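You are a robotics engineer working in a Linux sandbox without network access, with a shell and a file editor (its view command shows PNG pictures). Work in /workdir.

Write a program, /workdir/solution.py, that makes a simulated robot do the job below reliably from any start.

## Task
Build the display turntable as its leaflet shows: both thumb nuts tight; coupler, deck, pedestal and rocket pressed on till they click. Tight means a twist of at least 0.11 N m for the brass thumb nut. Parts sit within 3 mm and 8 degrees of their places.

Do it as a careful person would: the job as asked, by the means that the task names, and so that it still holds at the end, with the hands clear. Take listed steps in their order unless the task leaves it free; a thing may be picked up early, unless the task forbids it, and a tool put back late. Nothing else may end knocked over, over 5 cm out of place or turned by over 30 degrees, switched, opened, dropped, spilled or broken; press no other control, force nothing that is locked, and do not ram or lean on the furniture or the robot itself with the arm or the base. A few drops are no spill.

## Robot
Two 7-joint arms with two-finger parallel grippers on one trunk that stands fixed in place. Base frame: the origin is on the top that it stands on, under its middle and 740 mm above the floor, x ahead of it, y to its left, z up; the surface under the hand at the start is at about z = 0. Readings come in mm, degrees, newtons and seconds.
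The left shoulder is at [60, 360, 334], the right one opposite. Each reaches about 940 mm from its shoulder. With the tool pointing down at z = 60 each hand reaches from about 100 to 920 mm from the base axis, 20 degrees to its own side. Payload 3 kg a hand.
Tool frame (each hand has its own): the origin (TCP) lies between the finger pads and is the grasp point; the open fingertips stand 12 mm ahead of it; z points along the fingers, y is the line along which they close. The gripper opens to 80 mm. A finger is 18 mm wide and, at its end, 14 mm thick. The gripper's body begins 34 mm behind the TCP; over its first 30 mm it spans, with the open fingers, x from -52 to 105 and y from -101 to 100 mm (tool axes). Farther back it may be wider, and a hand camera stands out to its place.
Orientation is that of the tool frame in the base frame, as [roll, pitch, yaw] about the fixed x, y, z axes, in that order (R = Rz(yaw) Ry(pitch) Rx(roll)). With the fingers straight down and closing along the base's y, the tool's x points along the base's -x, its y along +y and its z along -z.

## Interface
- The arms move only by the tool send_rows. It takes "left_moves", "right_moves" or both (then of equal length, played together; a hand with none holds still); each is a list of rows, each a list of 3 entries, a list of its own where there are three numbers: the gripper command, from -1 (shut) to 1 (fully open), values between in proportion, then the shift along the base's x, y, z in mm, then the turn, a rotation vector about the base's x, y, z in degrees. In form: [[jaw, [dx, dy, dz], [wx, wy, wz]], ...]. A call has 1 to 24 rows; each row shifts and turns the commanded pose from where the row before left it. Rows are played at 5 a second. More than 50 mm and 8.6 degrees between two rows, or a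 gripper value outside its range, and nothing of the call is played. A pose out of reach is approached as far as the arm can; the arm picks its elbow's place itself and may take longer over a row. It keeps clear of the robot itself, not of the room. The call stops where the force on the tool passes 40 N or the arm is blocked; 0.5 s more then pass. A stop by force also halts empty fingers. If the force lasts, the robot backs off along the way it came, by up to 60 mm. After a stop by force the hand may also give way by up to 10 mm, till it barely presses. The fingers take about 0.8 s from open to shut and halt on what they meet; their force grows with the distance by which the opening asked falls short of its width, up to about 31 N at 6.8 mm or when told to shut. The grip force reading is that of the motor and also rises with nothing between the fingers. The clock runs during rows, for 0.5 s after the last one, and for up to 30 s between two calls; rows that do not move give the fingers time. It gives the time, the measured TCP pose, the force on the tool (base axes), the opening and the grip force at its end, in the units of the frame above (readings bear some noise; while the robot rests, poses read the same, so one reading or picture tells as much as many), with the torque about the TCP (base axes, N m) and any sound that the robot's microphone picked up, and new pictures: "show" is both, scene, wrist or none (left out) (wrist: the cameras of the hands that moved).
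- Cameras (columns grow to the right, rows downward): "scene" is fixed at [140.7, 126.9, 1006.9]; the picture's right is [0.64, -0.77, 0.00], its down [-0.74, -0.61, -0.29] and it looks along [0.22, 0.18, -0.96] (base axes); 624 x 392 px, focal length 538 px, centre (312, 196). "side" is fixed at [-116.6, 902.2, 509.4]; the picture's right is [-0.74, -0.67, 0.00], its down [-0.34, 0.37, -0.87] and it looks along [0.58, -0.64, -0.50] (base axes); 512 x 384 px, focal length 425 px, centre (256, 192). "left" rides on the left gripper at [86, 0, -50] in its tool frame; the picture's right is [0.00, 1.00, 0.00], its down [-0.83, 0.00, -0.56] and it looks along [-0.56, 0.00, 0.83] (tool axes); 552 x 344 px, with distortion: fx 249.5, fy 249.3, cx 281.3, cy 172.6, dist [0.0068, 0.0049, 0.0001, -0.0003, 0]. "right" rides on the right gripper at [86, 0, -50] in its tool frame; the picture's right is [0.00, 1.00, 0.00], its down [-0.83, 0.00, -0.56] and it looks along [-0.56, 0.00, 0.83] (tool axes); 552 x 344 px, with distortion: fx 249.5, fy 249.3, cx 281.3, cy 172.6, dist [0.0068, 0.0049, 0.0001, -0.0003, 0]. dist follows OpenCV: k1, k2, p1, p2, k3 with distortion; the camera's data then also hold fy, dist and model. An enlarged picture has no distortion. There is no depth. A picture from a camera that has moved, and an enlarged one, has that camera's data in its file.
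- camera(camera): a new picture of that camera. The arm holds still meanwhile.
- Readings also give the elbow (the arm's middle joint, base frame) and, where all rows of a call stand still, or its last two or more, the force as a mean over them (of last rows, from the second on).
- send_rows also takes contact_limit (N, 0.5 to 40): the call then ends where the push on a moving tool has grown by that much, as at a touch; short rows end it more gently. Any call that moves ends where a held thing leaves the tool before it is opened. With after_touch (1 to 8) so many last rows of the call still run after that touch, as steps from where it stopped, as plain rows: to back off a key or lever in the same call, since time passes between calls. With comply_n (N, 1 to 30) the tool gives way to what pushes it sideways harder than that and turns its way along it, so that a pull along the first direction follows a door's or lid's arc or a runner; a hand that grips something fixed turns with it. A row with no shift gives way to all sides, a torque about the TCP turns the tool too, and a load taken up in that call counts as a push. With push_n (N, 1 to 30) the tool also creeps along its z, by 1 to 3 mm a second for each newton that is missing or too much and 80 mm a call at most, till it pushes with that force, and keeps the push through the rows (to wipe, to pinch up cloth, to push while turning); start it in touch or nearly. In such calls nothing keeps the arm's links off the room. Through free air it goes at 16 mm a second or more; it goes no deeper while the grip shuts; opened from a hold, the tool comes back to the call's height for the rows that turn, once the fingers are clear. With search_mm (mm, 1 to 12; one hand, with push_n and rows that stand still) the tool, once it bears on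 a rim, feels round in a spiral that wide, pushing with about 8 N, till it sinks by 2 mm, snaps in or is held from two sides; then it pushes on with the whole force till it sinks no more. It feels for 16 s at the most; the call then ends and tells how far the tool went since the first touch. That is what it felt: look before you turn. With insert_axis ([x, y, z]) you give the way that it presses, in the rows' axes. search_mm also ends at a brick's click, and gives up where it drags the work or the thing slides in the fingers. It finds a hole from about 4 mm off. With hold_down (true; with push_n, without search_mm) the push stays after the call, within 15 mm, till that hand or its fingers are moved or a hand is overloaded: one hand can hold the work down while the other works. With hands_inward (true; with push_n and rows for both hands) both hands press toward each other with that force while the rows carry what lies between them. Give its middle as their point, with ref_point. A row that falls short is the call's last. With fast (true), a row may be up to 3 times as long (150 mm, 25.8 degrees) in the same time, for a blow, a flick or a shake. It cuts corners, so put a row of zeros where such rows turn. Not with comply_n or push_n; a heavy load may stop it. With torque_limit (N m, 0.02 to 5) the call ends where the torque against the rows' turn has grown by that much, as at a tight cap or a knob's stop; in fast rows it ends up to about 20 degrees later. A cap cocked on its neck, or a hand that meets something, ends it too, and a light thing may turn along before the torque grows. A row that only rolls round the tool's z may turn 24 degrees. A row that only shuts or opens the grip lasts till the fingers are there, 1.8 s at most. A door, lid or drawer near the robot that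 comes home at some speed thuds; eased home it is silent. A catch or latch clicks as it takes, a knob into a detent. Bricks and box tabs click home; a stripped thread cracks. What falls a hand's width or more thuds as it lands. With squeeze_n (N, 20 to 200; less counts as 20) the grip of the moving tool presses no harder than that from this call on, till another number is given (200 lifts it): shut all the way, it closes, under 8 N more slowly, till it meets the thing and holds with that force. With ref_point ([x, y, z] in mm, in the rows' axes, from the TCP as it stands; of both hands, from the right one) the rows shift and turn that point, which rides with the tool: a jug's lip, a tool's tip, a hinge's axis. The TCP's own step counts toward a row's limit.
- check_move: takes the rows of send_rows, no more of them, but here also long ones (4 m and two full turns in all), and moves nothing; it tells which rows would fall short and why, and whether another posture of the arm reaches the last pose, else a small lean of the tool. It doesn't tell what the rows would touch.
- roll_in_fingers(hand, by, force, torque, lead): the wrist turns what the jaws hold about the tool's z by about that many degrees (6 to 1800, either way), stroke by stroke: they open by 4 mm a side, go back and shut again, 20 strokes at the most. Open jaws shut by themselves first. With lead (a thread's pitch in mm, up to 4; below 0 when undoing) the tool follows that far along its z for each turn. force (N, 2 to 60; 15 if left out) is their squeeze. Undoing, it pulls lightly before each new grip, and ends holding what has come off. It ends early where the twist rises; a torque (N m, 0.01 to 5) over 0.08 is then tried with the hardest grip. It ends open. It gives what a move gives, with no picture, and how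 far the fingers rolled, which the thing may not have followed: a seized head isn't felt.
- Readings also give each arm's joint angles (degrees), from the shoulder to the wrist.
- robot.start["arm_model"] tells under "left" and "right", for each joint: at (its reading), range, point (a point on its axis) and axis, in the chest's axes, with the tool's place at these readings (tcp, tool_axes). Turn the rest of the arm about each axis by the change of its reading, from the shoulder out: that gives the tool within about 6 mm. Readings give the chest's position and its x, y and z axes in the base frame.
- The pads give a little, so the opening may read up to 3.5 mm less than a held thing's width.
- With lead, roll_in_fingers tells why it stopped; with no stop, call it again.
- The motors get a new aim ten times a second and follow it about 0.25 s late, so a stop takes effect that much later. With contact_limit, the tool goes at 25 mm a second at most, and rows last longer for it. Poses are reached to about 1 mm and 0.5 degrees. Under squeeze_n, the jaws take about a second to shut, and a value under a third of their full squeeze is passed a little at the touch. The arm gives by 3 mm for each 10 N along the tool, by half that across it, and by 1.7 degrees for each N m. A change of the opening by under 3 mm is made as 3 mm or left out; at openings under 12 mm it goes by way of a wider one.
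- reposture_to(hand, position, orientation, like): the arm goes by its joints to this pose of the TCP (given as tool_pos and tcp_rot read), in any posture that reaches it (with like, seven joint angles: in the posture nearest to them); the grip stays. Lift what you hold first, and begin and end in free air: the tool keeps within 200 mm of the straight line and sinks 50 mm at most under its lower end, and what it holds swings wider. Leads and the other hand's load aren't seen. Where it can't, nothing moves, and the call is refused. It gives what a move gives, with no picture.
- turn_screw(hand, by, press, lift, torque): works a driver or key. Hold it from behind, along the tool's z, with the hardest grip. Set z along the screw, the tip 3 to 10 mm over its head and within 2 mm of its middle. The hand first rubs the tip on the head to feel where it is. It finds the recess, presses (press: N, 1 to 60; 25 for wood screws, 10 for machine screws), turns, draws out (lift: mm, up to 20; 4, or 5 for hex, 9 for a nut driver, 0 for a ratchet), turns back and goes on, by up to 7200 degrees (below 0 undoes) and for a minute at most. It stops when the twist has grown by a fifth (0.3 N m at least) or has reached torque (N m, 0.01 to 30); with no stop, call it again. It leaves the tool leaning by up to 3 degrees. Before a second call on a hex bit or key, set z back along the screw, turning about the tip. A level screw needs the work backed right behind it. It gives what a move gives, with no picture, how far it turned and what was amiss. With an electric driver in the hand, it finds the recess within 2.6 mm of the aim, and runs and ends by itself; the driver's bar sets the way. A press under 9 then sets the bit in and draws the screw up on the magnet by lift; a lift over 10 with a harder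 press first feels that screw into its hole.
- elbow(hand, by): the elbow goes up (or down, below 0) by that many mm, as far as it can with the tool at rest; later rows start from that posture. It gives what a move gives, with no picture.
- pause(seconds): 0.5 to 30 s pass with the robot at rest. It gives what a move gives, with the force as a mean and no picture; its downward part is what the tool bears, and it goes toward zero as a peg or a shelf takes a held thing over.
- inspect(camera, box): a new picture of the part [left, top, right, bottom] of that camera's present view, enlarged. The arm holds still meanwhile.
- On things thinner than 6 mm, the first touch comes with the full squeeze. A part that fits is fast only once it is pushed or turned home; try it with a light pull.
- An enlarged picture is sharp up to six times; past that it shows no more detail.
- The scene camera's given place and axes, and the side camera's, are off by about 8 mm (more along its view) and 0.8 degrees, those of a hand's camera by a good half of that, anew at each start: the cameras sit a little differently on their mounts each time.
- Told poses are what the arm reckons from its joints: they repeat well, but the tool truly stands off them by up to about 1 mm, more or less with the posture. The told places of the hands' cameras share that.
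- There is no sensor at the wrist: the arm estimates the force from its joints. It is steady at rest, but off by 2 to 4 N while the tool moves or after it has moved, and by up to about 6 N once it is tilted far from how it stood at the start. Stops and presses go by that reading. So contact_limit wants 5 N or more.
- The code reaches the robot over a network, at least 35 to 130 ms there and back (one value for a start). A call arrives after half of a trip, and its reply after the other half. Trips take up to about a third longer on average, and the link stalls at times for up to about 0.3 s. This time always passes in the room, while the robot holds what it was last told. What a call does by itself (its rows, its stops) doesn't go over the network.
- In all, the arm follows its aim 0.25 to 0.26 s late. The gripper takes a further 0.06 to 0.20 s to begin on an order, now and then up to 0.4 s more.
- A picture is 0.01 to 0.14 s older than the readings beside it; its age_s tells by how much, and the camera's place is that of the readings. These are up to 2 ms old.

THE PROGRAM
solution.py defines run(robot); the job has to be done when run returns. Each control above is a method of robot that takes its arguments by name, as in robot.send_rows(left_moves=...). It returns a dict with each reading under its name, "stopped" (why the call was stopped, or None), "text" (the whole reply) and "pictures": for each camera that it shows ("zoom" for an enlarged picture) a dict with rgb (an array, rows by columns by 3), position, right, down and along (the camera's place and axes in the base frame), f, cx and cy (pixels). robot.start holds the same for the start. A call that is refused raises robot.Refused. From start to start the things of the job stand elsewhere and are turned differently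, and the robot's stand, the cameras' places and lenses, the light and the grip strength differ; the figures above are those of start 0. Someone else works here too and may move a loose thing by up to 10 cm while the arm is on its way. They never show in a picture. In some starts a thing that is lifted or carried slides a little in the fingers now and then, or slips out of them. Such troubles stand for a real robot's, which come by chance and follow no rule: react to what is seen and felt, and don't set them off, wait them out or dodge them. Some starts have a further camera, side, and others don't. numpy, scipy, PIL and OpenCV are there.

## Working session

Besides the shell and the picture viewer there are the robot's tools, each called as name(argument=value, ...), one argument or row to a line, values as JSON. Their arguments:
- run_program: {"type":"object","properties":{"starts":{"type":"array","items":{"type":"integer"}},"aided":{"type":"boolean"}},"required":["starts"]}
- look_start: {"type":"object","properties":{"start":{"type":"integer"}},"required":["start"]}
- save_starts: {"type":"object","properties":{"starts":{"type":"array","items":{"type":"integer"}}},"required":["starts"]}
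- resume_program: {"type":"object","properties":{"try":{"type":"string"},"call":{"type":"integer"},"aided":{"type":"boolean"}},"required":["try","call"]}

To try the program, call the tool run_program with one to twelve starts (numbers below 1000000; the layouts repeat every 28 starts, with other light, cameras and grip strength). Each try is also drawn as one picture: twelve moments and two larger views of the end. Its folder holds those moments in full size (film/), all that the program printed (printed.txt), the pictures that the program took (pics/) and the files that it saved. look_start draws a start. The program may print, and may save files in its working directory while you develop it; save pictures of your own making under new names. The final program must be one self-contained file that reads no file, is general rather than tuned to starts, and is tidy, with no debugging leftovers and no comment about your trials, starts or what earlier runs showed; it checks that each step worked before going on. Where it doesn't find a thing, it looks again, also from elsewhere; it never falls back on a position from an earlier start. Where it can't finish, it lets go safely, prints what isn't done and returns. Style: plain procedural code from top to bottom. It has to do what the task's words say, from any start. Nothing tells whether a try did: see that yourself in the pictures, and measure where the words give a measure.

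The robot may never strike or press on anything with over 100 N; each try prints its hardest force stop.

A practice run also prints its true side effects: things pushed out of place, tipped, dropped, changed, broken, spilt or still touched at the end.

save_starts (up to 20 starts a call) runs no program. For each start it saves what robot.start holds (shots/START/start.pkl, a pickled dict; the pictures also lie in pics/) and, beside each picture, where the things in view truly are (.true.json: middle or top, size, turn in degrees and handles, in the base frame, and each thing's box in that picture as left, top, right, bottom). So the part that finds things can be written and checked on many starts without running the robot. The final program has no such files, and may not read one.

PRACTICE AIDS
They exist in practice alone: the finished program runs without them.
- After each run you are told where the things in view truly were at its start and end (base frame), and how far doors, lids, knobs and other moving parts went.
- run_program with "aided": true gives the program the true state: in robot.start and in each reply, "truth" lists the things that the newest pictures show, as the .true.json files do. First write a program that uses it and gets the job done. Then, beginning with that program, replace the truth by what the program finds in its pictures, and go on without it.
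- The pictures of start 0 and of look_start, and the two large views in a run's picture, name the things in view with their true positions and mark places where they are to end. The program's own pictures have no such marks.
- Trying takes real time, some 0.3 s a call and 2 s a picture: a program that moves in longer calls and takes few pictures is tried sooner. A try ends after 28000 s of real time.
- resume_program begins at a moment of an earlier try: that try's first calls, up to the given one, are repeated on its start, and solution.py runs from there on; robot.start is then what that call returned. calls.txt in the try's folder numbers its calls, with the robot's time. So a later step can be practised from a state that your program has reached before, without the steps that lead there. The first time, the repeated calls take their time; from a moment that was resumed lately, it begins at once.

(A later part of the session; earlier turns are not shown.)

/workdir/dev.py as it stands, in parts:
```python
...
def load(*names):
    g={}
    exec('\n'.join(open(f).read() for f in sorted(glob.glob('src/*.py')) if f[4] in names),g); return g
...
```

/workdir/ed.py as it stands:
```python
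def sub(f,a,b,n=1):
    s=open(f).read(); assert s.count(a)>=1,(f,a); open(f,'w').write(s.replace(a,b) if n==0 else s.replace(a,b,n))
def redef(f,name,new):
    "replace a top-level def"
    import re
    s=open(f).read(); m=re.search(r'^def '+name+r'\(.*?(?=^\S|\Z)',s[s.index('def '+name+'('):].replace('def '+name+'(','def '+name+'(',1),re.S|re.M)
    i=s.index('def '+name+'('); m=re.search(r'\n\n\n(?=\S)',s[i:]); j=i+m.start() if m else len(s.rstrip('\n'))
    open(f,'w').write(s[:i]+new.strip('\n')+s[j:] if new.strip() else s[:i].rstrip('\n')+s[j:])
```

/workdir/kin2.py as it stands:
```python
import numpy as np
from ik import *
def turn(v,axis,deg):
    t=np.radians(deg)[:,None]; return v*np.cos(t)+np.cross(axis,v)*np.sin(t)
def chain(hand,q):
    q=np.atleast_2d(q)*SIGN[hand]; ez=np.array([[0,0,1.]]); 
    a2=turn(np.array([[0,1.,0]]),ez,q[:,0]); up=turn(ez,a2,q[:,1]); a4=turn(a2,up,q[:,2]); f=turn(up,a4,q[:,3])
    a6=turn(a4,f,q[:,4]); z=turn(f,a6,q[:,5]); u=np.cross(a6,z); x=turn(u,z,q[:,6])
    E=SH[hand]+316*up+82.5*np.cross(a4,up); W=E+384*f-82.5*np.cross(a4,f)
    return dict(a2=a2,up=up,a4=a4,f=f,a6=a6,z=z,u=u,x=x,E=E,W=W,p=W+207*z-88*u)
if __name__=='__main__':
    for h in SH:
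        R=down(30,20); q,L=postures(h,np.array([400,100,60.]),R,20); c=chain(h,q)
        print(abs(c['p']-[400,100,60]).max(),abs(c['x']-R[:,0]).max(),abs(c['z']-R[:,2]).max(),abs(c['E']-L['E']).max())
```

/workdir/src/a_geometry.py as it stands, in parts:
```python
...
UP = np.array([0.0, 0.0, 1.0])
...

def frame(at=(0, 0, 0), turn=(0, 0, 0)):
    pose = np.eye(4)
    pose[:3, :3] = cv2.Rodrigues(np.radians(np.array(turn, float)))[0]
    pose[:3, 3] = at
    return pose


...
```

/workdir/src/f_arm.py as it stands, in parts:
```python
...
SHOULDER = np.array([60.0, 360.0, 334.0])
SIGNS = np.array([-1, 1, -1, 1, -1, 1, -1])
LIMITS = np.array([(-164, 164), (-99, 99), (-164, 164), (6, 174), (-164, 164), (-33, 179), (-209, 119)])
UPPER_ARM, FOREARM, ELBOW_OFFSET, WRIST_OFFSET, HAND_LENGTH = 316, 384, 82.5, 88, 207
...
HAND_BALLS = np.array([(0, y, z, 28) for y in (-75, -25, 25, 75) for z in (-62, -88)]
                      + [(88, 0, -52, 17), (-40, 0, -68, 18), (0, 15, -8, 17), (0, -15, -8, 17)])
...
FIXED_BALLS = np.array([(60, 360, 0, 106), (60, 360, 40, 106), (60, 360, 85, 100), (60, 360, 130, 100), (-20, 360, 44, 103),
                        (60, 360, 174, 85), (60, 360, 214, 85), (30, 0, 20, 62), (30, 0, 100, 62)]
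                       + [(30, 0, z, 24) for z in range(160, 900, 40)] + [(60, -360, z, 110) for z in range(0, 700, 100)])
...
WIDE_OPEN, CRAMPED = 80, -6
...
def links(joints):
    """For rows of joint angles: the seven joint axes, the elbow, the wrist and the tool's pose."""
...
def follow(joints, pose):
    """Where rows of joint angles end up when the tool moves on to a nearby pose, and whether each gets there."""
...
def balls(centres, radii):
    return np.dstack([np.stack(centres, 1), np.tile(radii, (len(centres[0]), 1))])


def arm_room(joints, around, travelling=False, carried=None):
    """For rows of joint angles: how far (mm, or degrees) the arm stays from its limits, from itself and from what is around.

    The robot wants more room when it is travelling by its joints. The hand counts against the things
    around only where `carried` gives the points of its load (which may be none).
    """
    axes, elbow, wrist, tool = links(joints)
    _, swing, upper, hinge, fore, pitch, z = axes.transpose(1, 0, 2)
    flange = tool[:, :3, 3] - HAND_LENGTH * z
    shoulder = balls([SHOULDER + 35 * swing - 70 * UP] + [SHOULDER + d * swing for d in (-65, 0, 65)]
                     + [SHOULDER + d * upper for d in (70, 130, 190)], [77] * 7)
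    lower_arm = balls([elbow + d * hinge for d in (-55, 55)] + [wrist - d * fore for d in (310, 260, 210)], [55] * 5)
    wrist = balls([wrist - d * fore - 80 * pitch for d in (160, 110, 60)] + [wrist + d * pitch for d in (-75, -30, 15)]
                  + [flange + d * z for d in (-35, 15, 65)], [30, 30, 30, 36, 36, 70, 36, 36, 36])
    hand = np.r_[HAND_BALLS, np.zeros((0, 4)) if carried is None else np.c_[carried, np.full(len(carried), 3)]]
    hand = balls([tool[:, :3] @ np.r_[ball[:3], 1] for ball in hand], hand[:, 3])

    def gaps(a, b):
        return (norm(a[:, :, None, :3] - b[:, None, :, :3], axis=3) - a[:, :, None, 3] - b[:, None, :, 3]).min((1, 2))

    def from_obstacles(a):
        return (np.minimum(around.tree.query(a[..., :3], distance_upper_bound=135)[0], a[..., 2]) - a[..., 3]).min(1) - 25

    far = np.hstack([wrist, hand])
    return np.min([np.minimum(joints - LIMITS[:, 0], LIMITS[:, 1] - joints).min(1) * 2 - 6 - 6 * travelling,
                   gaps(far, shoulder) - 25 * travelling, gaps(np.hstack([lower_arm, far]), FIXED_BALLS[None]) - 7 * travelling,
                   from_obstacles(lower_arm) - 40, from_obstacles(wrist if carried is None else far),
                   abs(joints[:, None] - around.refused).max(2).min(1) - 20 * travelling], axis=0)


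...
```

```bash
cd /workdir; ls runs | tr '\n' ' '; grep -l -i "roll_in" runs/*/calls.txt | tr '\n' ' '; echo; head -c 700 runs/039_start86/calls.txt; echo; grep -n "^ *252" runs/039_start86/calls.txt | cut -c1-500; ls runs/039_start86 | grep -v dbg
```

```text
003_start5 004_start0 005_start0 006_start0 007_start0 008_start0 009_start10 009_start26 009_start5 010_start26 011_start26 012_start26 013_start26 014_start26 015_start26 016_start26 017_start26 018_start26 019_start26 020_start26 021_start26 022_start26 023_start26 024_start26 025_start26 026_start26 027_start26 028_start26 029_start26 030_start26 031_start28 031_start29 031_start30 031_start31 032_start34 032_start36 032_start37 032_start38 032_start39 032_start40 032_start42 032_start43 032_start45 032_start48 032_start50 032_start53 033_start56 033_start61 033_start62 034_start56 034_start58 034_start61 034_start62 035_start63 035_start69 035_start84 035_start86 036_start84 037_start84 038_start84 039_start63 039_start69 039_start84 039_start86 runs/018_start26/calls.txt runs/019_start26/calls.txt runs/020_start26/calls.txt runs/021_start26/calls.txt runs/022_start26/calls.txt runs/023_start26/calls.txt runs/024_start26/calls.txt runs/026_start26/calls.txt runs/027_start26/calls.txt runs/028_start26/calls.txt runs/039_start63/calls.txt runs/039_start69/calls.txt runs/039_start84/calls.txt runs/039_start86/calls.txt 
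1 1.2 s send_rows
2 5.7 s send_rows
3 7.9 s reposture_to
4 9.2 s send_rows
5 10.3 s pause
6 10.3 s inspect
7 10.4 s inspect
8 14.4 s reposture_to
9 16.3 s send_rows
10 17.3 s pause
11 17.4 s inspect
12 17.4 s inspect
13 19.5 s reposture_to
14 20.5 s pause
15 20.6 s inspect
16 20.6 s inspect
17 22.1 s reposture_to
18 23.2 s pause
19 23.2 s inspect
20 23.3 s inspect
21 25.7 s reposture_to
22 26.7 s pause
23 26.8 s inspect
24 26.9 s inspect
25 34.9 s reposture_to
26 36.0 s pause
27 36.0 s inspect
28 36.1 s inspect
29 36.3 s inspect
30 38.6 s send_rows
31 39.6 s pause
32 39.7 s inspect
33 66.9 s reposture_to
34 68.0 s send_rows
35 69.2 s send_rows
36 70.2 s pause
37 70.3 s inspect
38 72.2 s insp
252:252 488.5 s send_rows
calls.txt
film
film.png
log.txt
pics
printed.txt
solution.py
```

```bash
cd /workdir; for r in 020 021 022 023 024; do echo "== $r"; ls runs/${r}_start26 | tr '\n' ' '; echo; cat runs/${r}_start26/printed.txt | cut -c1-170 | head -40; done
```

```text
== 020
calls.txt film film.png log.txt pics printed.txt solution.py 
== 021
01_nut.png 02_in_nut.png 03_pl.png 04_hover.png calls.txt film film.png log.txt pics printed.txt solution.py 
== 022
01_post.png 02_in_post.png 03_pl.png 04_hover.png 05_coupler.png 06_coupler.png 07_in_coupler.png 08_pl.png 09_hover.png 10_deck.png 11_deck.png 12_in_deck.png 13_pl.png 14_hover.png 15_pedestal.png 16_pedestal.png 17_in_pedestal.png 18_pl.png 19_hover.png calls.txt film film.png log.txt pics printed.txt solution.py under_coupler.pkl under_coupler.png under_deck.pkl under_deck.png under_pedestal.pkl under_pedestal.png under_post.pkl under_post.png 
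== 023
01_coupler.png calls.txt film film.png log.txt pics printed.txt solution.py 
Traceback (most recent call last):
  File "solution.py", line 263, in run
    assert S[h+'_opening']>5
           ^^^^^^^^^^^^^^^^^
AssertionError
== 024
01_coupler.png calls.txt film film.png log.txt pics printed.txt solution.py 
Traceback (most recent call last):
  File "solution.py", line 263, in run
    assert S[h+'_opening']>5
           ^^^^^^^^^^^^^^^^^
AssertionError
```

```bash
cd /workdir; cut -c1-200 runs/020_start26/log.txt | head -60
```

```text
open - [0.06, 0.03, 0.06, 0.03] open + [0.03, -0.07, -0.09, -0.03]
[325.  102.1  61.6] [-179.9, 0.3, 41.2] F[0.4, -2.6, 1.3] M[0.07, 0.2, -0.02] w16.8 g37.4 t368.4 | 
200 shut - [0.05, 0.1, 0.14, 0.12, 0.16, 0.02] [('plinth', [294.0, 117.0, 28.0], -91.0), ('nut', [325.0, 102.0, 55.0], -104.0)]
[324.7 101.9  61.4] [179.8, 0.2, 41.2] F[-0.8, 0.1, 0.2] M[0.06, 0.18, -0.11] w17.3 g17.5 t378.5 | 
20 shut - [-0.06, -0.06, -0.04, 0.03, 0.12, 0.13] [('plinth', [294.0, 117.0, 28.0], -91.0), ('nut', [325.0, 102.0, 55.0], -104.0)]
undo [-0.26, -0.12, 0.0, 0.07, 0.01, 0.04] [('plinth', [294.0, 117.0, 28.0], -91.0), ('nut', [325.0, 102.0, 55.0], -103.0)]
undo [-0.15, 0.07, -0.07] [('plinth', [294.0, 117.0, 28.0], -91.0), ('nut', [325.0, 102.0, 55.0], -85.0)]
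0.05 [325.1 101.9  61.6] [-180.0, -0.1, 82.9] F[0.0, 0.2, 1.3] M[0.09, 0.03, -0.14] w16.6 g37.4 t397.6 | stopped in row 2 (right hand): the torque grew by the amount asked; the commanded pose is now t
0.1 [325.1 101.9  61.6] [-180.0, -0.1, 81.7] F[-0.5, -0.1, 0.3] M[-0.01, 0.12, -0.13] w16.6 g37.3 t398.5 | stopped in row 2 (right hand): the torque grew by the amount asked; the commanded pose is now
0.15 [325.1 102.   61.6] [180.0, -0.1, 78.4] F[-0.2, 1.4, -0.1] M[0.14, 0.08, -0.14] w16.6 g37.0 t399.6 | stopped in row 3 (right hand): the torque grew by the amount asked; the commanded pose is now 
```

```bash
cd /workdir; export OMP_NUM_THREADS=1 OPENBLAS_NUM_THREADS=1; cat > t22.py <<'E'
import dev
from dev import *
g=load(*'abcdefg'); globals().update(g)
src=open('src/f_arm.py').read()
def terms(joints):
    axes, elbow, wrist, tool = links(joints)
    _, swing, upper, hinge, fore, pitch, z = axes.transpose(1, 0, 2)
    flange = tool[:, :3, 3] - HAND_LENGTH * z
    shoulder = balls([SHOULDER + 35 * swing - 70 * UP] + [SHOULDER + d * swing for d in (-65, 0, 65)]+ [SHOULDER + d * upper for d in (70, 130, 190)], [77] * 7)
    wr = balls([wrist - d * fore - 80 * pitch for d in (160, 110, 60)] + [wrist + d * pitch for d in (-75, -30, 15)]+ [flange + d * z for d in (-35, 15, 65)], [30, 30, 30, 36, 36, 70, 36, 36, 36])
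    hand = balls([tool[:, :3] @ np.r_[ball[:3], 1] for ball in HAND_BALLS], HAND_BALLS[:, 3])
    far=np.hstack([wr,hand])
    out=[]
    for b in (shoulder,FIXED_BALLS[None]):
        G=(norm(far[:, :, None, :3] - b[:, None, :, :3], axis=3) - far[:, :, None, 3] - b[:, None, :, 3])[0]
        out.append((round(G.min(),1),np.unravel_index(G.argmin(),G.shape)))
    return out
if __name__=='__main__':
  for q,yaw in (([-48,-13,54,164,-156,-26,31],48),([-48,-13,54,164,-156,-26,20],36)):
    j=np.array([q],float); T=links(j)[3][0]
    for z in (134,122,114,110,100,94,80,68):
        P=T.copy(); P[2,3]=z; j,ok=follow(j,P); print(z,j.round(),ok,terms(j))
E
python t22.py; sed -n 1,60p t6.py | cut -c1-200
```

```text
134 [[ -48.  -13.   54.  164. -156.  -26.   31.]] [ True] [(np.float64(23.0), (np.int64(7), np.int64(1))), (np.float64(15.1), (np.int64(10), np.int64(6)))]
122 [[ -52.  -10.   59.  164. -159.  -23.   34.]] [ True] [(np.float64(21.3), (np.int64(7), np.int64(1))), (np.float64(10.8), (np.int64(9), np.int64(3)))]
114 [[ -57.   -7.   65.  163. -162.  -21.   39.]] [ True] [(np.float64(19.1), (np.int64(6), np.int64(1))), (np.float64(7.9), (np.int64(9), np.int64(3)))]
110 [[ -61.   -6.   70.  163. -164.  -20.   42.]] [ True] [(np.float64(16.8), (np.int64(6), np.int64(1))), (np.float64(6.6), (np.int64(9), np.int64(3)))]
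100 [[ -86.   -3.   97.  162. -169.  -18.   49.]] [ True] [(np.float64(14.8), (np.int64(6), np.int64(1))), (np.float64(3.6), (np.int64(9), np.int64(3)))]
94 [[ -96.   -5.  105.  163. -162.  -17.   39.]] [ True] [(np.float64(19.7), (np.int64(6), np.int64(1))), (np.float64(2.4), (np.int64(9), np.int64(3)))]
80 [[-112.   -8.  116.  164. -150.  -14.   23.]] [ True] [(np.float64(32.2), (np.int64(6), np.int64(1))), (np.float64(0.3), (np.int64(9), np.int64(3)))]
68 [[-124.   -9.  125.  166. -141.  -12.   11.]] [ True] [(np.float64(37.1), (np.int64(1), np.int64(1))), (np.float64(-0.3), (np.int64(9), np.int64(3)))]
134 [[ -48.  -13.   54.  164. -156.  -26.   20.]] [ True] [(np.float64(23.0), (np.int64(7), np.int64(1))), (np.float64(25.8), (np.int64(9), np.int64(3)))]
122 [[ -52.  -10.   59.  164. -159.  -23.   23.]] [ True] [(np.float64(21.3), (np.int64(7), np.int64(1))), (np.float64(21.0), (np.int64(9), np.int64(3)))]
114 [[ -57.   -7.   65.  163. -162.  -21.   28.]] [ True] [(np.float64(19.1), (np.int64(6), np.int64(1))), (np.float64(18.3), (np.int64(9), np.int64(3)))]
110 [[ -61.   -6.   70.  163. -164.  -20.   31.]] [ True] [(np.float64(16.8), (np.int64(6), np.int64(1))), (np.float64(17.1), (np.int64(9), np.int64(3)))]
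100 [[ -86.   -3.   97.  162. -169.  -18.   38.]] [ True] [(np.float64(14.8), (np.int64(6), np.int64(1))), (np.float64(14.3), (np.int64(9), np.int64(3)))]
94 [[ -96.   -5.  105.  163. -162.  -17.   28.]] [ True] [(np.float64(19.7), (np.int64(6), np.int64(1))), (np.float64(13.2), (np.int64(9), np.int64(3)))]
80 [[-112.   -8.  116.  164. -150.  -14.   12.]] [ True] [(np.float64(32.2), (np.int64(6), np.int64(1))), (np.float64(11.3), (np.int64(9), np.int64(3)))]
68 [[-124.   -9.  125.  166. -141.  -12.   -0.]] [ True] [(np.float64(37.1), (np.int64(1), np.int64(1))), (np.float64(10.7), (np.int64(9), np.int64(3)))]
import pickle,numpy as np
from kin2 import *
from scipy.optimize import minimize
D=pickle.load(open('runs/030_start26/D.pkl','rb'))
ez=np.array([0,0,1.])
def spheres(hand,q,sg=1):
    c=chain(hand,q); n=len(c['p']); S=np.broadcast_to(SH[hand],(n,3)); W,E,p,x,z,f,a6=c['W'],c['E'],c['p'],c['x'],c['z'],c['f'],c['a6']*sg; y=np.cross(z,x); F=p-207*z
    near=[('base',S-334*ez+[0,0,h],72) for h in (0,40)]+[('basetop',S-334*ez+[0,0,h],62) for h in (85,130)]+[('back',S+[-80,0,-290],85)]+[('l1',S-h*ez,57) for h in (160,120)]+[('l1b',S-70*ez-35*sg*c['
    far=[('elb',E+s*c['a4'],55) for s in (-55,55)]+[('fore',W-s*f,57) for s in (310,260,210)]+[('bar',W-s*f+80*a6,32) for s in (160,110,60)]+[('w5',W+s*a6,50) for s in (75,30)]+[('w6',W-15*a6,48)]+[('
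    far+=[('hand',p-h*z+s*y,28) for s in (-75,-25,25,75) for h in (62,88)]+[('cam',p+88*x-52*z,19),('box',p-40*x-68*z,20),('fing',p-8*z+15*y,15),('fing',p-8*z-15*y,15)]
    return near,far
def arr(L): return np.stack([s[1] for s in L],1),np.array([s[2] for s in L],float),[s[0] for s in L]
POLE=[('pole',np.array([[30,0,h]],float),16) for h in range(140,900,35)]+[('foot',np.array([[30,0,h]],float),58) for h in (20,60,100)]
def prep(sg):
    out=[]
    for h,p,yaw,pitch,t,qo in D:
        q,_=postures(h,p,down(yaw,pitch),3)
        if len(q)==0: continue
        near,far=spheres(h,q,sg); A,ra,na=arr(near); B,rb,nb=arr(far); o='right' if h=='left' else 'left'
        n2,f2=spheres(o,np.array(qo),sg); C,rc,nc=arr(n2+f2+POLE); nc=['o_'+a for a in nc]
        d1=np.linalg.norm(A[:,:,None]-B[:,None],axis=3)-ra[:,None]-rb
        d1[:,np.array(na)=='up',:5]=999
        d2=np.linalg.norm(C[:,:,None]-B[:,None],axis=3)-rc[:,None]-rb
        d3=(B[:,None,:,2]-rb)*0+999
        out.append((h,p,yaw,pitch,'no clear' not in t,np.concatenate([d1,d2],1).astype(np.float32),q,t))
    return out,na+nc,nb
if __name__=='__main__':
  for sg in (1,-1):
    O,NA,NB=prep(sg)
    cl=np.array([o[5].min((1,2)).max() for o in O]); ok=np.array([o[4] for o in O]); hand=np.array([o[0] for o in O]); ys=np.array([o[1][1] for o in O])
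    for nm,m in (('near',(hand=='left')&(np.arange(len(O))<1500)),('pole',(hand=='left')&(np.arange(len(O))>=1500)),('right',hand=='right')):
        print(sg,nm,' '.join(f"{lo}:{ok[m&(cl>=lo)&(cl<lo+10)].sum()}/{(m&(cl>=lo)&(cl<lo+10)).sum()}" for lo in range(-50,80,10)),'>',ok[m&(cl>=80)].sum(),(m&(cl>=80)).sum())
```

```bash
cd /workdir; f(){ sed -n $2p runs/039_start$1/log.txt | grep -v "off aim" | sed -E 's/ r[0-9]+ / /; s/, /,/g; s/ +/ /g; s/ dq .*\]//' | cut -c1-${3:-210}; }; f 84 841,897; f 84 925,946;  echo; f 69 351,373; echo; f 84 132,146
```

```text
===== rocket False 1166.9
plan (43,False,array([521.63, -0.8 , 16.62,168.9 ,-37.9 , 29.78]),array([ 37., 14., 0., 133., -17., 14.,-152.])) rocket [520.06 -0.06 13.58] lean 95 yaw -30 sure 0.51 
 #624 t1171.4 repo0 [521.8,-0.9,175.0] [-179.9,-20.1,-25.2] F[0.0,-1.2,-0.5] w79.6 g0.1 
 #625 t1172.6 send3 [522.1,-0.4,86.3] [-180.0,-20.1,-25.1] F[0.4,-0.7,-0.2] w79.6 g0.0 
close 0.80 rocket [523.12 -0.82 13.58] lean 95 yaw -30 sure 0.61 T[523.0,0.0,13.0] y60.0 t95 d0.8
 #629 t1175.7 send1 [521.8,-0.5,86.6] [-180.0,-20.1,-25.1] F[-0.2,-1.0,0.1] w34.3 g0.1 
 #630 t1176.7 send2 [525.1,-1.8,56.6] [-180.0,-20.2,-25.1] F[0.4,-1.6,-1.1] w34.3 g0.1 
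 #631 t1179.1 send9{'contact_limit': 9} [524.6,-1.6,17.2] [-180.0,-20.1,-25.1] F[1.6,-1.1,-1.2] w34.3 g0.1 
 #632 t1180.1 send1 [524.6,-1.6,17.2] [-180.0,-20.2,-25.1] F[1.6,-1.2,-1.1] w23.8 g33.4 
 #633 t1181.3 send3 [524.2,-1.7,32.6] [-180.0,-20.1,-25.1] F[0.1,-1.2,-2.4] w23.8 g32.7 
 #634 t1182.5 send3 [524.9,-1.0,86.6] [-180.0,-20.1,-25.1] F[0.2,-0.5,-1.5] w23.8 g33.5 
 #635 t1184.1 send5 [521.8,-0.6,175.6] [-180.0,-20.1,-25.1] F[0.2,-1.5,-1.9] w23.8 g32.9 
hold rocket [-0.29 0.03 0.84 0.04 -0.45 0.09] 0.93
set down [ 477.4 -100.99 17.52 162.83 -52.91 29.38] [ 46. 19. 1. 126. -15. 16. -155.] True
 #638 t1187.0 repo0 [477.2,-101.0,175.1] [-180.0,-20.5,-35.9] F[0.4,-0.4,-1.4] w23.8 g32.9 
 #639 t1188.2 send3 [477.8,-101.2,87.2] [-180.0,-20.5,-35.9] F[-0.1,-0.7,-1.3] w23.8 g32.8 
 #642 t1190.4 send2 [477.1,-101.0,32.6] [-180.0,-20.6,-35.8] F[0.5,-0.7,-0.5] w23.8 g33.8 
 #643 t1193.3 send10{'contact_limit': 6} [477.9,-101.2,19.5] [180.0,-20.5,-35.8] F[0.6,-1.3,0.6] w23.8 g32.8 stopped in row 10 (left hand): the force on the tool changed by as much as was asked; the commanded p
 #644 t1194.8 send1 [477.6,-101.0,18.9] [180.0,-20.5,-35.8] F[0.0,-0.6,-1.6] w31.6 g0.1 
 #645 t1196.0 send3 [476.9,-101.2,34.8] [-180.0,-20.4,-35.8] F[0.4,-1.2,-0.3] w31.6 g0.0 
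 #646 t1197.2 send3 [477.4,-100.3,86.7] [-180.0,-20.4,-35.8] F[0.8,-0.9,-1.4] w31.6 g0.0 
 #647 t1198.6 send1 [477.6,-100.4,86.6] [-180.0,-20.4,-35.8] F[0.7,-0.8,-1.3] w79.9 g0.0 
 #650 t1201.7 send5 [476.8,-100.5,174.6] [-180.0,-20.5,-36.3] F[0.6,-0.2,-0.1] w79.9 g0.0 
plan (95,True,array([ 480.01,-103.28, 18.21, -44.34,-139.14, -13.98]),array([48.,47.,-4.,69., 8.,99., 8.])) rocket [ 475.97 -100.42 13.6 ] lean 95 yaw -40 sure 0.45 
 #651 t1206.6 repo0 [480.0,-103.7,174.6] [-179.9,-34.9,144.5] F[-0.6,0.1,0.6] w79.9 g0.0 
 #652 t1207.8 send3 [479.7,-103.5,88.2] [-179.9,-35.0,144.4] F[-2.5,0.8,1.1] w79.9 g0.1 
close 0.64 rocket [ 475.63 -100.8 13.6 ] lean 95 yaw -41 sure 0.55 T[476.0,-100.0,16.0] y49.0 t96 d0.9
 #656 t1210.9 send1 [479.6,-103.5,88.3] [-179.9,-34.9,144.5] F[-2.8,1.2,0.6] w33.7 g0.1 
 #657 t1211.9 send2 [480.0,-103.8,57.9] [-179.9,-34.9,144.4] F[-1.5,1.5,0.9] w33.7 g0.0 
 #658 t1214.3 send9{'contact_limit': 9} [479.9,-103.4,18.6] [-179.9,-34.9,144.4] F[-1.5,1.5,0.9] w33.7 g0.0 
 #659 t1215.5 send1 [480.0,-103.3,18.6] [-179.9,-34.9,144.4] F[-1.4,1.4,1.1] w23.8 g33.4 
 #660 t1216.7 send3 [479.7,-103.3,34.6] [-179.9,-34.9,144.4] F[-1.9,1.4,0.7] w23.8 g33.2 
 #661 t1217.9 send3 [479.5,-103.2,89.1] [-179.9,-34.9,144.5] F[-1.2,1.4,-0.2] w23.8 g33.4 
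 #662 t1219.5 send5 [480.0,-103.1,176.2] [-179.9,-34.9,144.4] F[-1.5,1.5,1.4] w23.8 g33.6 
mount [ 337.1 256.55 149.3 -125.38 57.73 72.39] [ 32. 8. -1. 137. -15. 94. -190.] 11
 #663 t1223.7 repo0 [442.4,81.1,186.5] [-179.9,13.1,42.1] F[-0.1,0.4,0.3] w0.0 g25.2 heard: thud; stopped (left hand): the held thing left the tool; the commanded pose is now the measured one
refused [ 32. 2. 2. 139. 18. 44. -119.] [ 32. 8. -1. 137. -15. 94. -190.] 4 the rocket has slipped out of the fingers
TROUBLE the rocket has slipped out of the fingers
===== rocket False 1223.7
 #712 t1292.9 repo0 [292.5,253.2,212.1] [-179.8,-10.1,179.9] F[-1.2,-0.1,-0.4] w79.6 g0.0 
plinth [333.1 260.69 -0.43 0. -0. 175.75] [0.88,0.88,0.88,0.88] T[333.0,261.0,28.0] y-94.0 t0 d0.3
leaflets [array([634.28,266.13, 0. , 0. , 0. ,-89.92])]
new rack [388.43 474.48 6.7 ] lean 0 yaw 90 sure 0.79 T[390.0,475.0,7.0] y-90.0 t0 d1.7
new rack [ 330.26 -291.73 6.7 ] lean 0 yaw -0 sure 0.39 T[390.0,475.0,7.0] y-90.0 t0 d769.1
new rocket [ 421.93 -236.08 13.58] lean 95 yaw 80 sure 0.40 T[423.0,-231.0,13.0] y-2.0 t95 d5.2
stock ['leaflet:1.00','plinth:1.00','rack:0.39','rack:0.79','rocket:0.40']
plan (107,True,array([ 422.34,-231.15, 18.19, 102.25,-111.15, 32.24]),array([ 60., 29., -2.,109., 60., 24., 92.])) rocket [ 421.93 -236.08 13.58] lean 95 yaw 80 sure 0.40 
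 #716 t1299.3 repo0 [345.0,-46.1,390.5] [-146.3,-22.8,-164.8] F[1.8,1.7,0.7] w79.6 g0.1 
 #717 t1301.6 repo0 [422.6,-231.1,174.3] [179.7,-34.9,-94.5] F[0.0,1.2,0.1] w79.6 g0.1 
 #718 t1302.8 send3 [422.2,-231.4,88.8] [179.9,-35.1,-94.7] F[0.6,-0.2,0.7] w79.6 g0.1 
lost rack [ 331.34 -290.96 6.7 ] lean 0 yaw 0 sure 0.02 T?
close 0.77 rocket [ 423. -232.49 13.58] lean 95 yaw 78 sure 0.64 T[423.0,-231.0,13.0] y-2.0 t95 d1.5
 #722 t1306.3 send1 [421.8,-230.8,88.4] [179.9,-35.0,-94.6] F[1.2,0.1,0.4] w34.3 g0.0 
 #723 t1307.2 send2 [423.2,-227.1,58.8] [179.9,-34.9,-97.3] F[0.8,0.2,1.0] w34.3 g0.0 
 #724 t1309.8 send9{'contact_limit': 9} [423.6,-227.4,28.0] [-179.8,-35.0,-97.5] F[0.8,0.6,1.4] w34.3 g0.1 stopped in row 9 (left hand): the force on the tool changed by as much as was asked; the commanded pose
TROUBLE something is in the way of the fingers at the rocket
===== rocket False 1309.8
 #725 t1310.9 send3 [423.4,-227.2,44.0] [-179.8,-35.0,-97.6] F[0.3,0.3,-0.8] w34.3 g0.0 

===== nut False 398.4
plan (31,True,array([502.52,236.82, 16. ,-23.49,178.46, 0. ]),array([ 15., 0., 1.,145., -0., 35., 31.])) nut [502.52 236.82 6.35] lean 0 yaw 0 sure 0.90 
 #268 t401.2 repo0 [502.4,237.2,174.8] [179.8,-0.3,-164.8] F[-1.5,0.6,1.1] w79.9 g0.0 
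 #269 t402.4 send3 [502.6,237.5,85.9] [-180.0,0.0,-165.0] F[-1.1,-0.7,1.6] w79.9 g0.1 
close 0.69 nut [502.18 236.83 6.35] lean 0 yaw 0 sure 0.66 T[502.0,237.0,7.0] y-53.0 t0 d0.2
 #273 t406.3 send1 [502.4,237.4,86.1] [-180.0,0.1,-165.0] F[-1.0,-0.7,1.4] w27.3 g0.1 
 #274 t407.3 send2 [501.8,236.6,55.6] [-180.0,0.1,-165.0] F[0.3,-2.1,2.2] w27.3 g0.0 
 #275 t409.7 send9{'contact_limit': 9} [502.3,237.2,16.3] [-180.0,0.0,-165.0] F[-0.6,0.1,1.7] w27.3 g0.0 
 #276 t410.7 send1 [502.3,237.3,16.4] [-180.0,0.1,-165.0] F[-0.6,0.0,1.8] w16.7 g41.4 
 #277 t411.9 send3 [502.3,237.0,32.4] [-180.0,0.1,-165.0] F[-1.4,1.6,-1.1] w16.7 g42.3 
 #278 t413.1 send3 [501.6,237.5,86.2] [-180.0,0.1,-165.0] F[0.1,-0.2,1.0] w16.7 g41.6 
 #279 t414.7 send5 [502.2,236.8,175.5] [-180.0,0.0,-165.0] F[-0.5,0.1,0.7] w16.7 g41.9 
mount [ 308.84 154.98 68.13 47.08 -173.73 0. ] [-16. -44. 66. 165. 54. 51. 32.] 29
 #280 t417.6 repo0 [440.4,167.4,220.4] [-179.9,0.3,-162.6] F[-0.4,-0.3,1.0] w0.0 g31.7 heard: thud; stopped (left hand): the held thing left the tool; the commanded pose is now the measured one
refused [ 10. -11. 17. 149. 5. 41. 41.] [-16. -44. 66. 165. 54. 51. 32.] 4 the nut has slipped out of the fingers
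TROUBLE the nut has slipped out of the fingers
===== nut False 417.6

===== motor False 154.3
plan (103,True,array([294.09,394.38, 14.99,125.29,124.17, -5.47]),array([ 19., 7., -39., 155.,-156., -23., 47.])) motor [294.26 412.59 17.35] lean 0 yaw -91 sure 0.41 
 #103 t160.7 repo0 [584.9,291.6,187.5] [-172.8,39.9,-178.3] F[1.4,-1.2,-1.2] w79.9 g0.0 
 #104 t165.1 repo0 [293.9,394.3,105.0] [179.8,4.8,89.6] F[1.2,0.0,-0.7] w79.9 g0.0 
 #105 t165.8 send1 [293.9,395.1,84.8] [-180.0,4.7,89.6] F[1.0,-0.4,1.0] w79.9 g0.1 
close 0.61 motor [295.41 413.96 17.35] lean 0 yaw -90 sure 0.28 T[295.0,414.0,18.0] y-90.0 t0 d0.4
 #109 t169.9 send1 [294.0,395.1,85.0] [179.9,4.8,89.6] F[1.1,-0.5,0.8] w35.0 g0.1 
 #110 t170.9 send2 [295.1,395.6,54.0] [180.0,5.0,89.5] F[1.1,-0.6,0.1] w35.0 g0.0 
 #111 t173.3 send9{'contact_limit': 9} [295.2,395.4,15.7] [180.0,5.0,89.5] F[0.6,0.0,0.5] w35.0 g0.0 
 #112 t174.5 send1 [295.2,395.4,15.6] [180.0,5.0,89.5] F[0.6,0.1,0.5] w0.0 g26.0 
 #113 t175.7 send1 [295.2,395.4,15.5] [180.0,5.0,89.5] F[0.6,0.0,0.5] w35.0 g0.0 
TROUBLE the fingers have not closed on the motor as they should
```

```bash
cd /workdir; cat ed.py; cat t15.py; cp -r src src_bak2
```

```text
def sub(f,a,b,n=1):
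    s=open(f).read(); assert s.count(a)>=1,(f,a); open(f,'w').write(s.replace(a,b) if n==0 else s.replace(a,b,n))
def redef(f,name,new):
    "replace a top-level def"
    import re
    s=open(f).read(); m=re.search(r'^def '+name+r'\(.*?(?=^\S|\Z)',s[s.index('def '+name+'('):].replace('def '+name+'(','def '+name+'(',1),re.S|re.M)
    i=s.index('def '+name+'('); m=re.search(r'\n\n\n(?=\S)',s[i:]); j=i+m.start() if m else len(s.rstrip('\n'))
    open(f,'w').write(s[:i]+new.strip('\n')+s[j:] if new.strip() else s[:i].rstrip('\n')+s[j:])
import json,os
from dev import *
globals().update(load(*'abcdefg'))
def layout(s):
    th={}
    for f in sorted(glob.glob(f'shots/{s}/pics/*.true.json')):
        for t in json.load(open(f))['things']: th[(t['name'],tuple(t['centre']))]=t
    out=[]
    for t in th.values():
        k=t['name'].split()[-1]
        if k not in SHAPES: continue
        if k=='leaflet': T=frame((*t['centre'][:2],0),(0,0,t['yaw']))
        else:
            T=frame(t['centre'],(0,0,t['yaw']))@frame(turn=(0,t['tilt'],0))@spin(45 if t['tilt']==95 else 0)@frame(-np.array([11 if k=='motor' else 0,0,t['size'][2]/2]))
            T=settled(SHAPES[k],T,7.8 if k=='spacer' and t['centre'][2]>15 else 0)
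        out.append(thing_at(k,T))
    P=[t for t in out if t.name=='plinth'][0]
    if not any(t.name=='leaflet' for t in out): out.append(thing_at('leaflet',frame({1:(630,427,0),9:(582,393,0)}.get(s,(634,round((P.pose[1,3]-20)/50)*50+20,0)),(0,0,-90))))
    return out,P
def pitch(T): return np.degrees(np.arctan2(T[2,0],-T[2,2]))
if __name__=='__main__':
  for s in map(int,sys.argv[1:]):
    things,P=layout(s); L=[t for t in things if t.name=='leaflet'][0]; t0=time.time()
    wood=np.float32((GROUND[...,1]<L.pose[1,3]+315)&(GROUND[...,0]<L.pose[0,3]-96)&(GROUND[...,1]>L.pose[1,3]-380)&(GROUND[...,0]>60))
    cell=SimpleNamespace(things=things,plinth=P,wood=wood,failed=[],refused=[np.full(7,999)],now={'left_joint angles':[0,0,0,120,0,60,0]}); out=[]
    for name,seat in [(q.name,q.seat) for q in STEPS if not q.turns]:
        c=[t for t in things if t.name==name]
        if not c: out.append(name[:3]+':absent'); continue
        th=c[0]; msg=name[:3]
        for k in range(4):
            g=plan_grasp(cell,th,seat)
            if not g: msg+=f':NOGRASP@{th.pose[0,3]:.0f},{th.pose[1,3]:.0f}'; break
            hold=hold_at(g.pose,g.grip,th); msg+=(f"<{g.grip.opening-g.grip.width:.0f},{g.grip.aside}>" if abs(g.grip.opening-g.grip.width-9)>.1 else ""); msg+=f":{g.cost:.0f}"+(f"p{pitch(g.pose):.0f}" if abs(pitch(g.pose))>1 else '')+('f' if abs(g.joints[4])>90 else '')
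            if g.direct:
                m=plan_mount(cell,surroundings(cell,th),name,seat,hold,g.grip.release); seat=m.seat; msg+=(f'>f{m.cost:.0f}' if abs(m.joints[4])>90 else '')+(f">p{pitch(m.pose):.0f}" if abs(pitch(m.pose))>1 else ''); break
            d=plan_set_down(cell,th,hold,g.grip.release,seat)
            if not d: msg+=':NOSPOT'; break
            msg+=f"(S p{pitch(d.pose):.0f} l{lean_of(d.pose@hold):.0f})"; th.pose=d.result
        th.pose=P.pose@seat; things.remove(th)
        if name=='nut':
            w=plan_strokes(cell,th.pose); msg+=f"[{w.sweep} c{w.cost:.0f}{'f'*int(abs(w.joints[4])>90)}]" if w else '[NOSWEEP]'; seat=raised(seat,NUT_TIGHT-NUT_LOOSE)
        P.shape=joined([(P.shape,np.eye(4)),(th.shape,seat)]); out.append(msg)
    print(s,f"{time.time()-t0:.0f}s r{norm(P.pose[:2,3]-SHOULDER[:2]):.0f}",*out,flush=True)
```

```bash
cd /workdir; export OMP_NUM_THREADS=1 OPENBLAS_NUM_THREADS=1; python - <<'E'
from ed import *
redef('src/f_arm.py','follow','''
def follow(joints, pose):
    """Where rows of joint angles end up when the tool moves on to a nearby pose, and whether each gets there smoothly."""
    smooth = True
    for share in (1 / 4, 1 / 3, 1 / 2, 1, 1):
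        axes, elbow, wrist, tool = links(joints)
        pivots = np.stack([SHOULDER + 0 * elbow] * 3 + [elbow, wrist, wrist, tool[:, :3, 3]], 1)
        slopes = np.concatenate([np.cross(axes, tool[:, None, :3, 3] - pivots), 200 * axes], 2) * SIGNS[:, None]
        error = np.c_[pose[:3, 3] - tool[:, :3, 3], 100 * np.cross(tool[:, :3, :3], pose[None, :3, :3], axis=1).sum(2)]
        step = share * np.degrees(slopes @ np.linalg.solve(slopes.transpose(0, 2, 1) @ slopes + 20 * np.eye(6), error[..., None]))[..., 0]
        joints = joints + step
        smooth &= ((abs(step) < 10) & (joints > LIMITS[:, 0] + 1) & (joints < LIMITS[:, 1] - 1)).all(1)
    return joints, smooth & (norm(error, axis=1) < 3)
''')
redef('src/f_arm.py','walk','''
def walk(joints, room, poses, around):
    """Follow these tool poses from rows of joint angles; yields each pose with the rows there and their least room so far."""
    for pose in poses:
        joints, room, alive = joints.copy(), room.copy(), room > CRAMPED
        if alive.any():
            joints[alive], reached = follow(joints[alive], pose)
            room[alive] = np.where(reached, np.minimum(room[alive], arm_room(joints[alive], around)), -np.inf)
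        yield pose, joints, room
''')
E
python -m cProfile -s tottime t15.py 2 2>&1 | head -40 | cut -c1-400
```

```text
2 208s r224 spa:62>f43 spa:112p40>p40 mot:91p-10f>f28>p-10 nut:59>f45[96 c109f] nut:61>f58[72 c146f] pos:49>f45 pos:57p10>f27>p10 pos:81p10>f52>p10 pos:101p-5>f62>p-5 cou:79p60(S p60 l0):54>f50 dec:42p30(S p30 l0):94>f58 ped:77>f69 roc:93p35>p-60
         198618428 function calls (198530332 primitive calls) in 207.322 seconds

   Ordered by: internal time

   ncalls  tottime  percall  cumtime  percall filename:lineno(function)
  1202801   34.339    0.000   34.339    0.000 {method 'reduce' of 'numpy.ufunc' objects}
  1866088   21.070    0.000   69.008    0.000 numeric.py:1556(cross)
    83462   19.072    0.000   48.305    0.001 <string>:663(gaps)
 11198977   16.869    0.000   26.422    0.000 numeric.py:1420(normalize_axis_tuple)
    83462   11.777    0.000   14.015    0.000 <string>:666(from_obstacles)
  5599424   11.404    0.000   42.928    0.000 numeric.py:1482(moveaxis)
   146776   11.309    0.000   74.168    0.001 <string>:591(links)
    14818    8.232    0.001   17.487    0.001 <string>:676(hand_room)
    41731    6.241    0.000  102.126    0.002 <string>:646(arm_room)
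    21009    5.918    0.000   74.928    0.004 <string>:628(follow)
   237756    5.227    0.000   33.441    0.000 _linalg.py:2623(norm)
   699823    5.130    0.000    7.187    0.000 _index_tricks_impl.py:344(__getitem__)
   565522    3.973    0.000    4.515    0.000 shape_base.py:380(stack)
 22397954    3.267    0.000    4.867    0.000 numeric.py:1469(<genexpr>)
38047998/38046677    3.208    0.000    3.208    0.000 {built-in method builtins.len}
 17362763    2.458    0.000    2.458    0.000 {built-in method numpy.lib.array_utils.normalize_axis_index}
 16106584    2.333    0.000    2.333    0.000 {built-in method builtins.isinstance}
  3897663    2.100    0.000    2.100    0.000 {method 'astype' of 'numpy.ndarray' objects}
   105045    1.861    0.000    3.125    0.000 _linalg.py:382(solve)
  5771496    1.782    0.000    1.782    0.000 {method 'transpose' of 'numpy.ndarray' objects}
5599463/5526002    1.767    0.000    4.199    0.000 {built-in method builtins.sorted}
   346866    1.681    0.000    3.156    0.000 _shape_base_impl.py:1211(tile)
  3010035    1.349    0.000    1.349    0.000 {built-in method numpy.array}
 11883934    1.194    0.000    1.194    0.000 {built-in method _operator.index}
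    90641    0.842    0.000    0.842    0.000 {Rodrigues}
  5599435    0.837    0.000    0.837    0.000 {method 'insert' of 'list' objects}
     4146    0.830    0.000    3.983    0.001 <string>:607(postures)
   166924    0.784    0.000    1.287    0.000 _shape_base_impl.py:676(dstack)
    33619    0.775    0.000  117.440    0.003 <string>:696(walk)
    59821    0.770    0.000    0.770    0.000 {method 'sort' of 'numpy.ndarray' objects}
       35    0.752    0.021    0.752    0.021 {method 'argsort' of 'numpy.ndarray' objects}
       24    0.710    0.030    3.657    0.152 <string>:100(make_shape)
   342478    0.698    0.000    0.934    0.000 _twodim_base_impl.py:176(eye)
  4424506    0.698    0.000    0.698    0.000 {method 'append' of 'list' objects}
```

```bash
cd /workdir; export OMP_NUM_THREADS=1 OPENBLAS_NUM_THREADS=1; python - <<'E'
from ed import *
import glob
sub('src/a_geometry.py','def frame(','''def cross(a, b):
    """As numpy's, but much quicker for small arrays."""
    return a.take((1, 2, 0), -1) * b.take((2, 0, 1), -1) - a.take((2, 0, 1), -1) * b.take((1, 2, 0), -1)


def frame(''')
sub('src/f_arm.py','np.cross(tool[:, :3, :3], pose[None, :3, :3], axis=1).sum(2)','cross(tool[:, :3, :3].transpose(0, 2, 1), pose[:3, :3].T).sum(1)')
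for f in glob.glob('src/[b-x]_*.py'):
    s=open(f).read(); open(f,'w').write(s.replace('np.cross(','cross('))
sub('src/f_arm.py','''        return (norm(a[:, :, None, :3] - b[:, None, :, :3], axis=3) - a[:, :, None, 3] - b[:, None, :, 3]).min((1, 2))''',
'''        distance = np.sqrt(sum((a[:, :, None, k] - b[:, None, :, k]) ** 2 for k in range(3)))
        return (distance - a[:, :, None, 3] - b[:, None, :, 3]).min((1, 2))''')
sub('src/f_arm.py','''    hand = balls([tool[:, :3] @ np.r_[ball[:3], 1] for ball in hand], hand[:, 3])''','''    hand = balls(hand[:, None, :3] @ tool[:, None, :3, :3].transpose(0, 1, 3, 2), hand[:, 3])''') if 0 else None
sub('src/f_arm.py','''    hand = balls([tool[:, :3] @ np.r_[ball[:3], 1] for ball in hand], hand[:, 3])''','''    hand = balls((tool[:, :3, :3] @ hand[:, :3].T + tool[:, :3, 3:]).transpose(2, 0, 1), hand[:, 3])''')
E
python -m cProfile -s cumtime t15.py 2 2>&1 | head -34 | cut -c1-400
```

```text
2 106s r224 spa:62>f43 spa:112p40>p40 mot:91p-10f>f28>p-10 nut:59>f45[96 c109f] nut:61>f58[72 c146f] pos:49>f45 pos:57p10>f27>p10 pos:81p10>f52>p10 pos:101p-5>f62>p-5 cou:79p60(S p60 l0):54>f50 dec:42p30(S p30 l0):94>f58 ped:77>f69 roc:93p35>p-60
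         47177463 function calls (47162827 primitive calls) in 106.331 seconds

   Ordered by: cumulative time

   ncalls  tottime  percall  cumtime  percall filename:lineno(function)
    380/1    0.021    0.000  107.708  107.708 {built-in method builtins.exec}
        1    0.004    0.004  107.708  107.708 t15.py:1(<module>)
    22765    0.289    0.000   96.679    0.004 <string>:788(approach)
       20    0.026    0.001   88.246    4.412 <string>:846(plan_direct)
     4146    0.540    0.000   86.087    0.021 <string>:712(way_down)
       15    0.006    0.000   85.073    5.672 <string>:920(plan_grasp)
    33619    0.618    0.000   50.310    0.001 <string>:702(walk)
     1250    0.120    0.000   47.862    0.038 <string>:839(plan_mount)
    41731    4.750    0.000   46.648    0.001 <string>:651(arm_room)
        5    0.004    0.001   33.137    6.627 <string>:891(plan_set_down)
    21009    5.285    0.000   30.203    0.001 <string>:633(follow)
   146776    9.792    0.000   23.827    0.000 <string>:596(links)
    14818    8.854    0.001   18.392    0.001 <string>:682(hand_room)
    83462    4.635    0.000   13.820    0.000 <string>:668(gaps)
    83462   11.436    0.000   13.377    0.000 <string>:672(from_obstacles)
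  1866088    5.289    0.000   11.927    0.000 <string>:29(cross)
  1119339   10.168    0.000   10.168    0.000 {method 'reduce' of 'numpy.ufunc' objects}
    86281    1.393    0.000    8.607    0.000 {built-in method builtins.sum}
        3    0.002    0.001    7.703    2.568 <string>:908(plan_shift)
   333848    7.212    0.000    7.212    0.000 <string>:669(<genexpr>)
      603    0.001    0.000    6.841    0.011 <string>:915(<genexpr>)
  7464352    6.638    0.000    6.638    0.000 {method 'take' of 'numpy.ndarray' objects}
   166924    0.587    0.000    5.222    0.000 <string>:647(balls)
   154294    1.077    0.000    5.080    0.000 _linalg.py:2623(norm)
   565522    3.845    0.000    4.400    0.000 shape_base.py:380(stack)
   207514    0.081    0.000    3.784    0.000 _methods.py:66(_all)
      726    0.137    0.000    3.737    0.005 <string>:805(grasp_groups)
   124009    0.078    0.000    3.680    0.000 {method 'all' of 'numpy.ndarray' objects}
```

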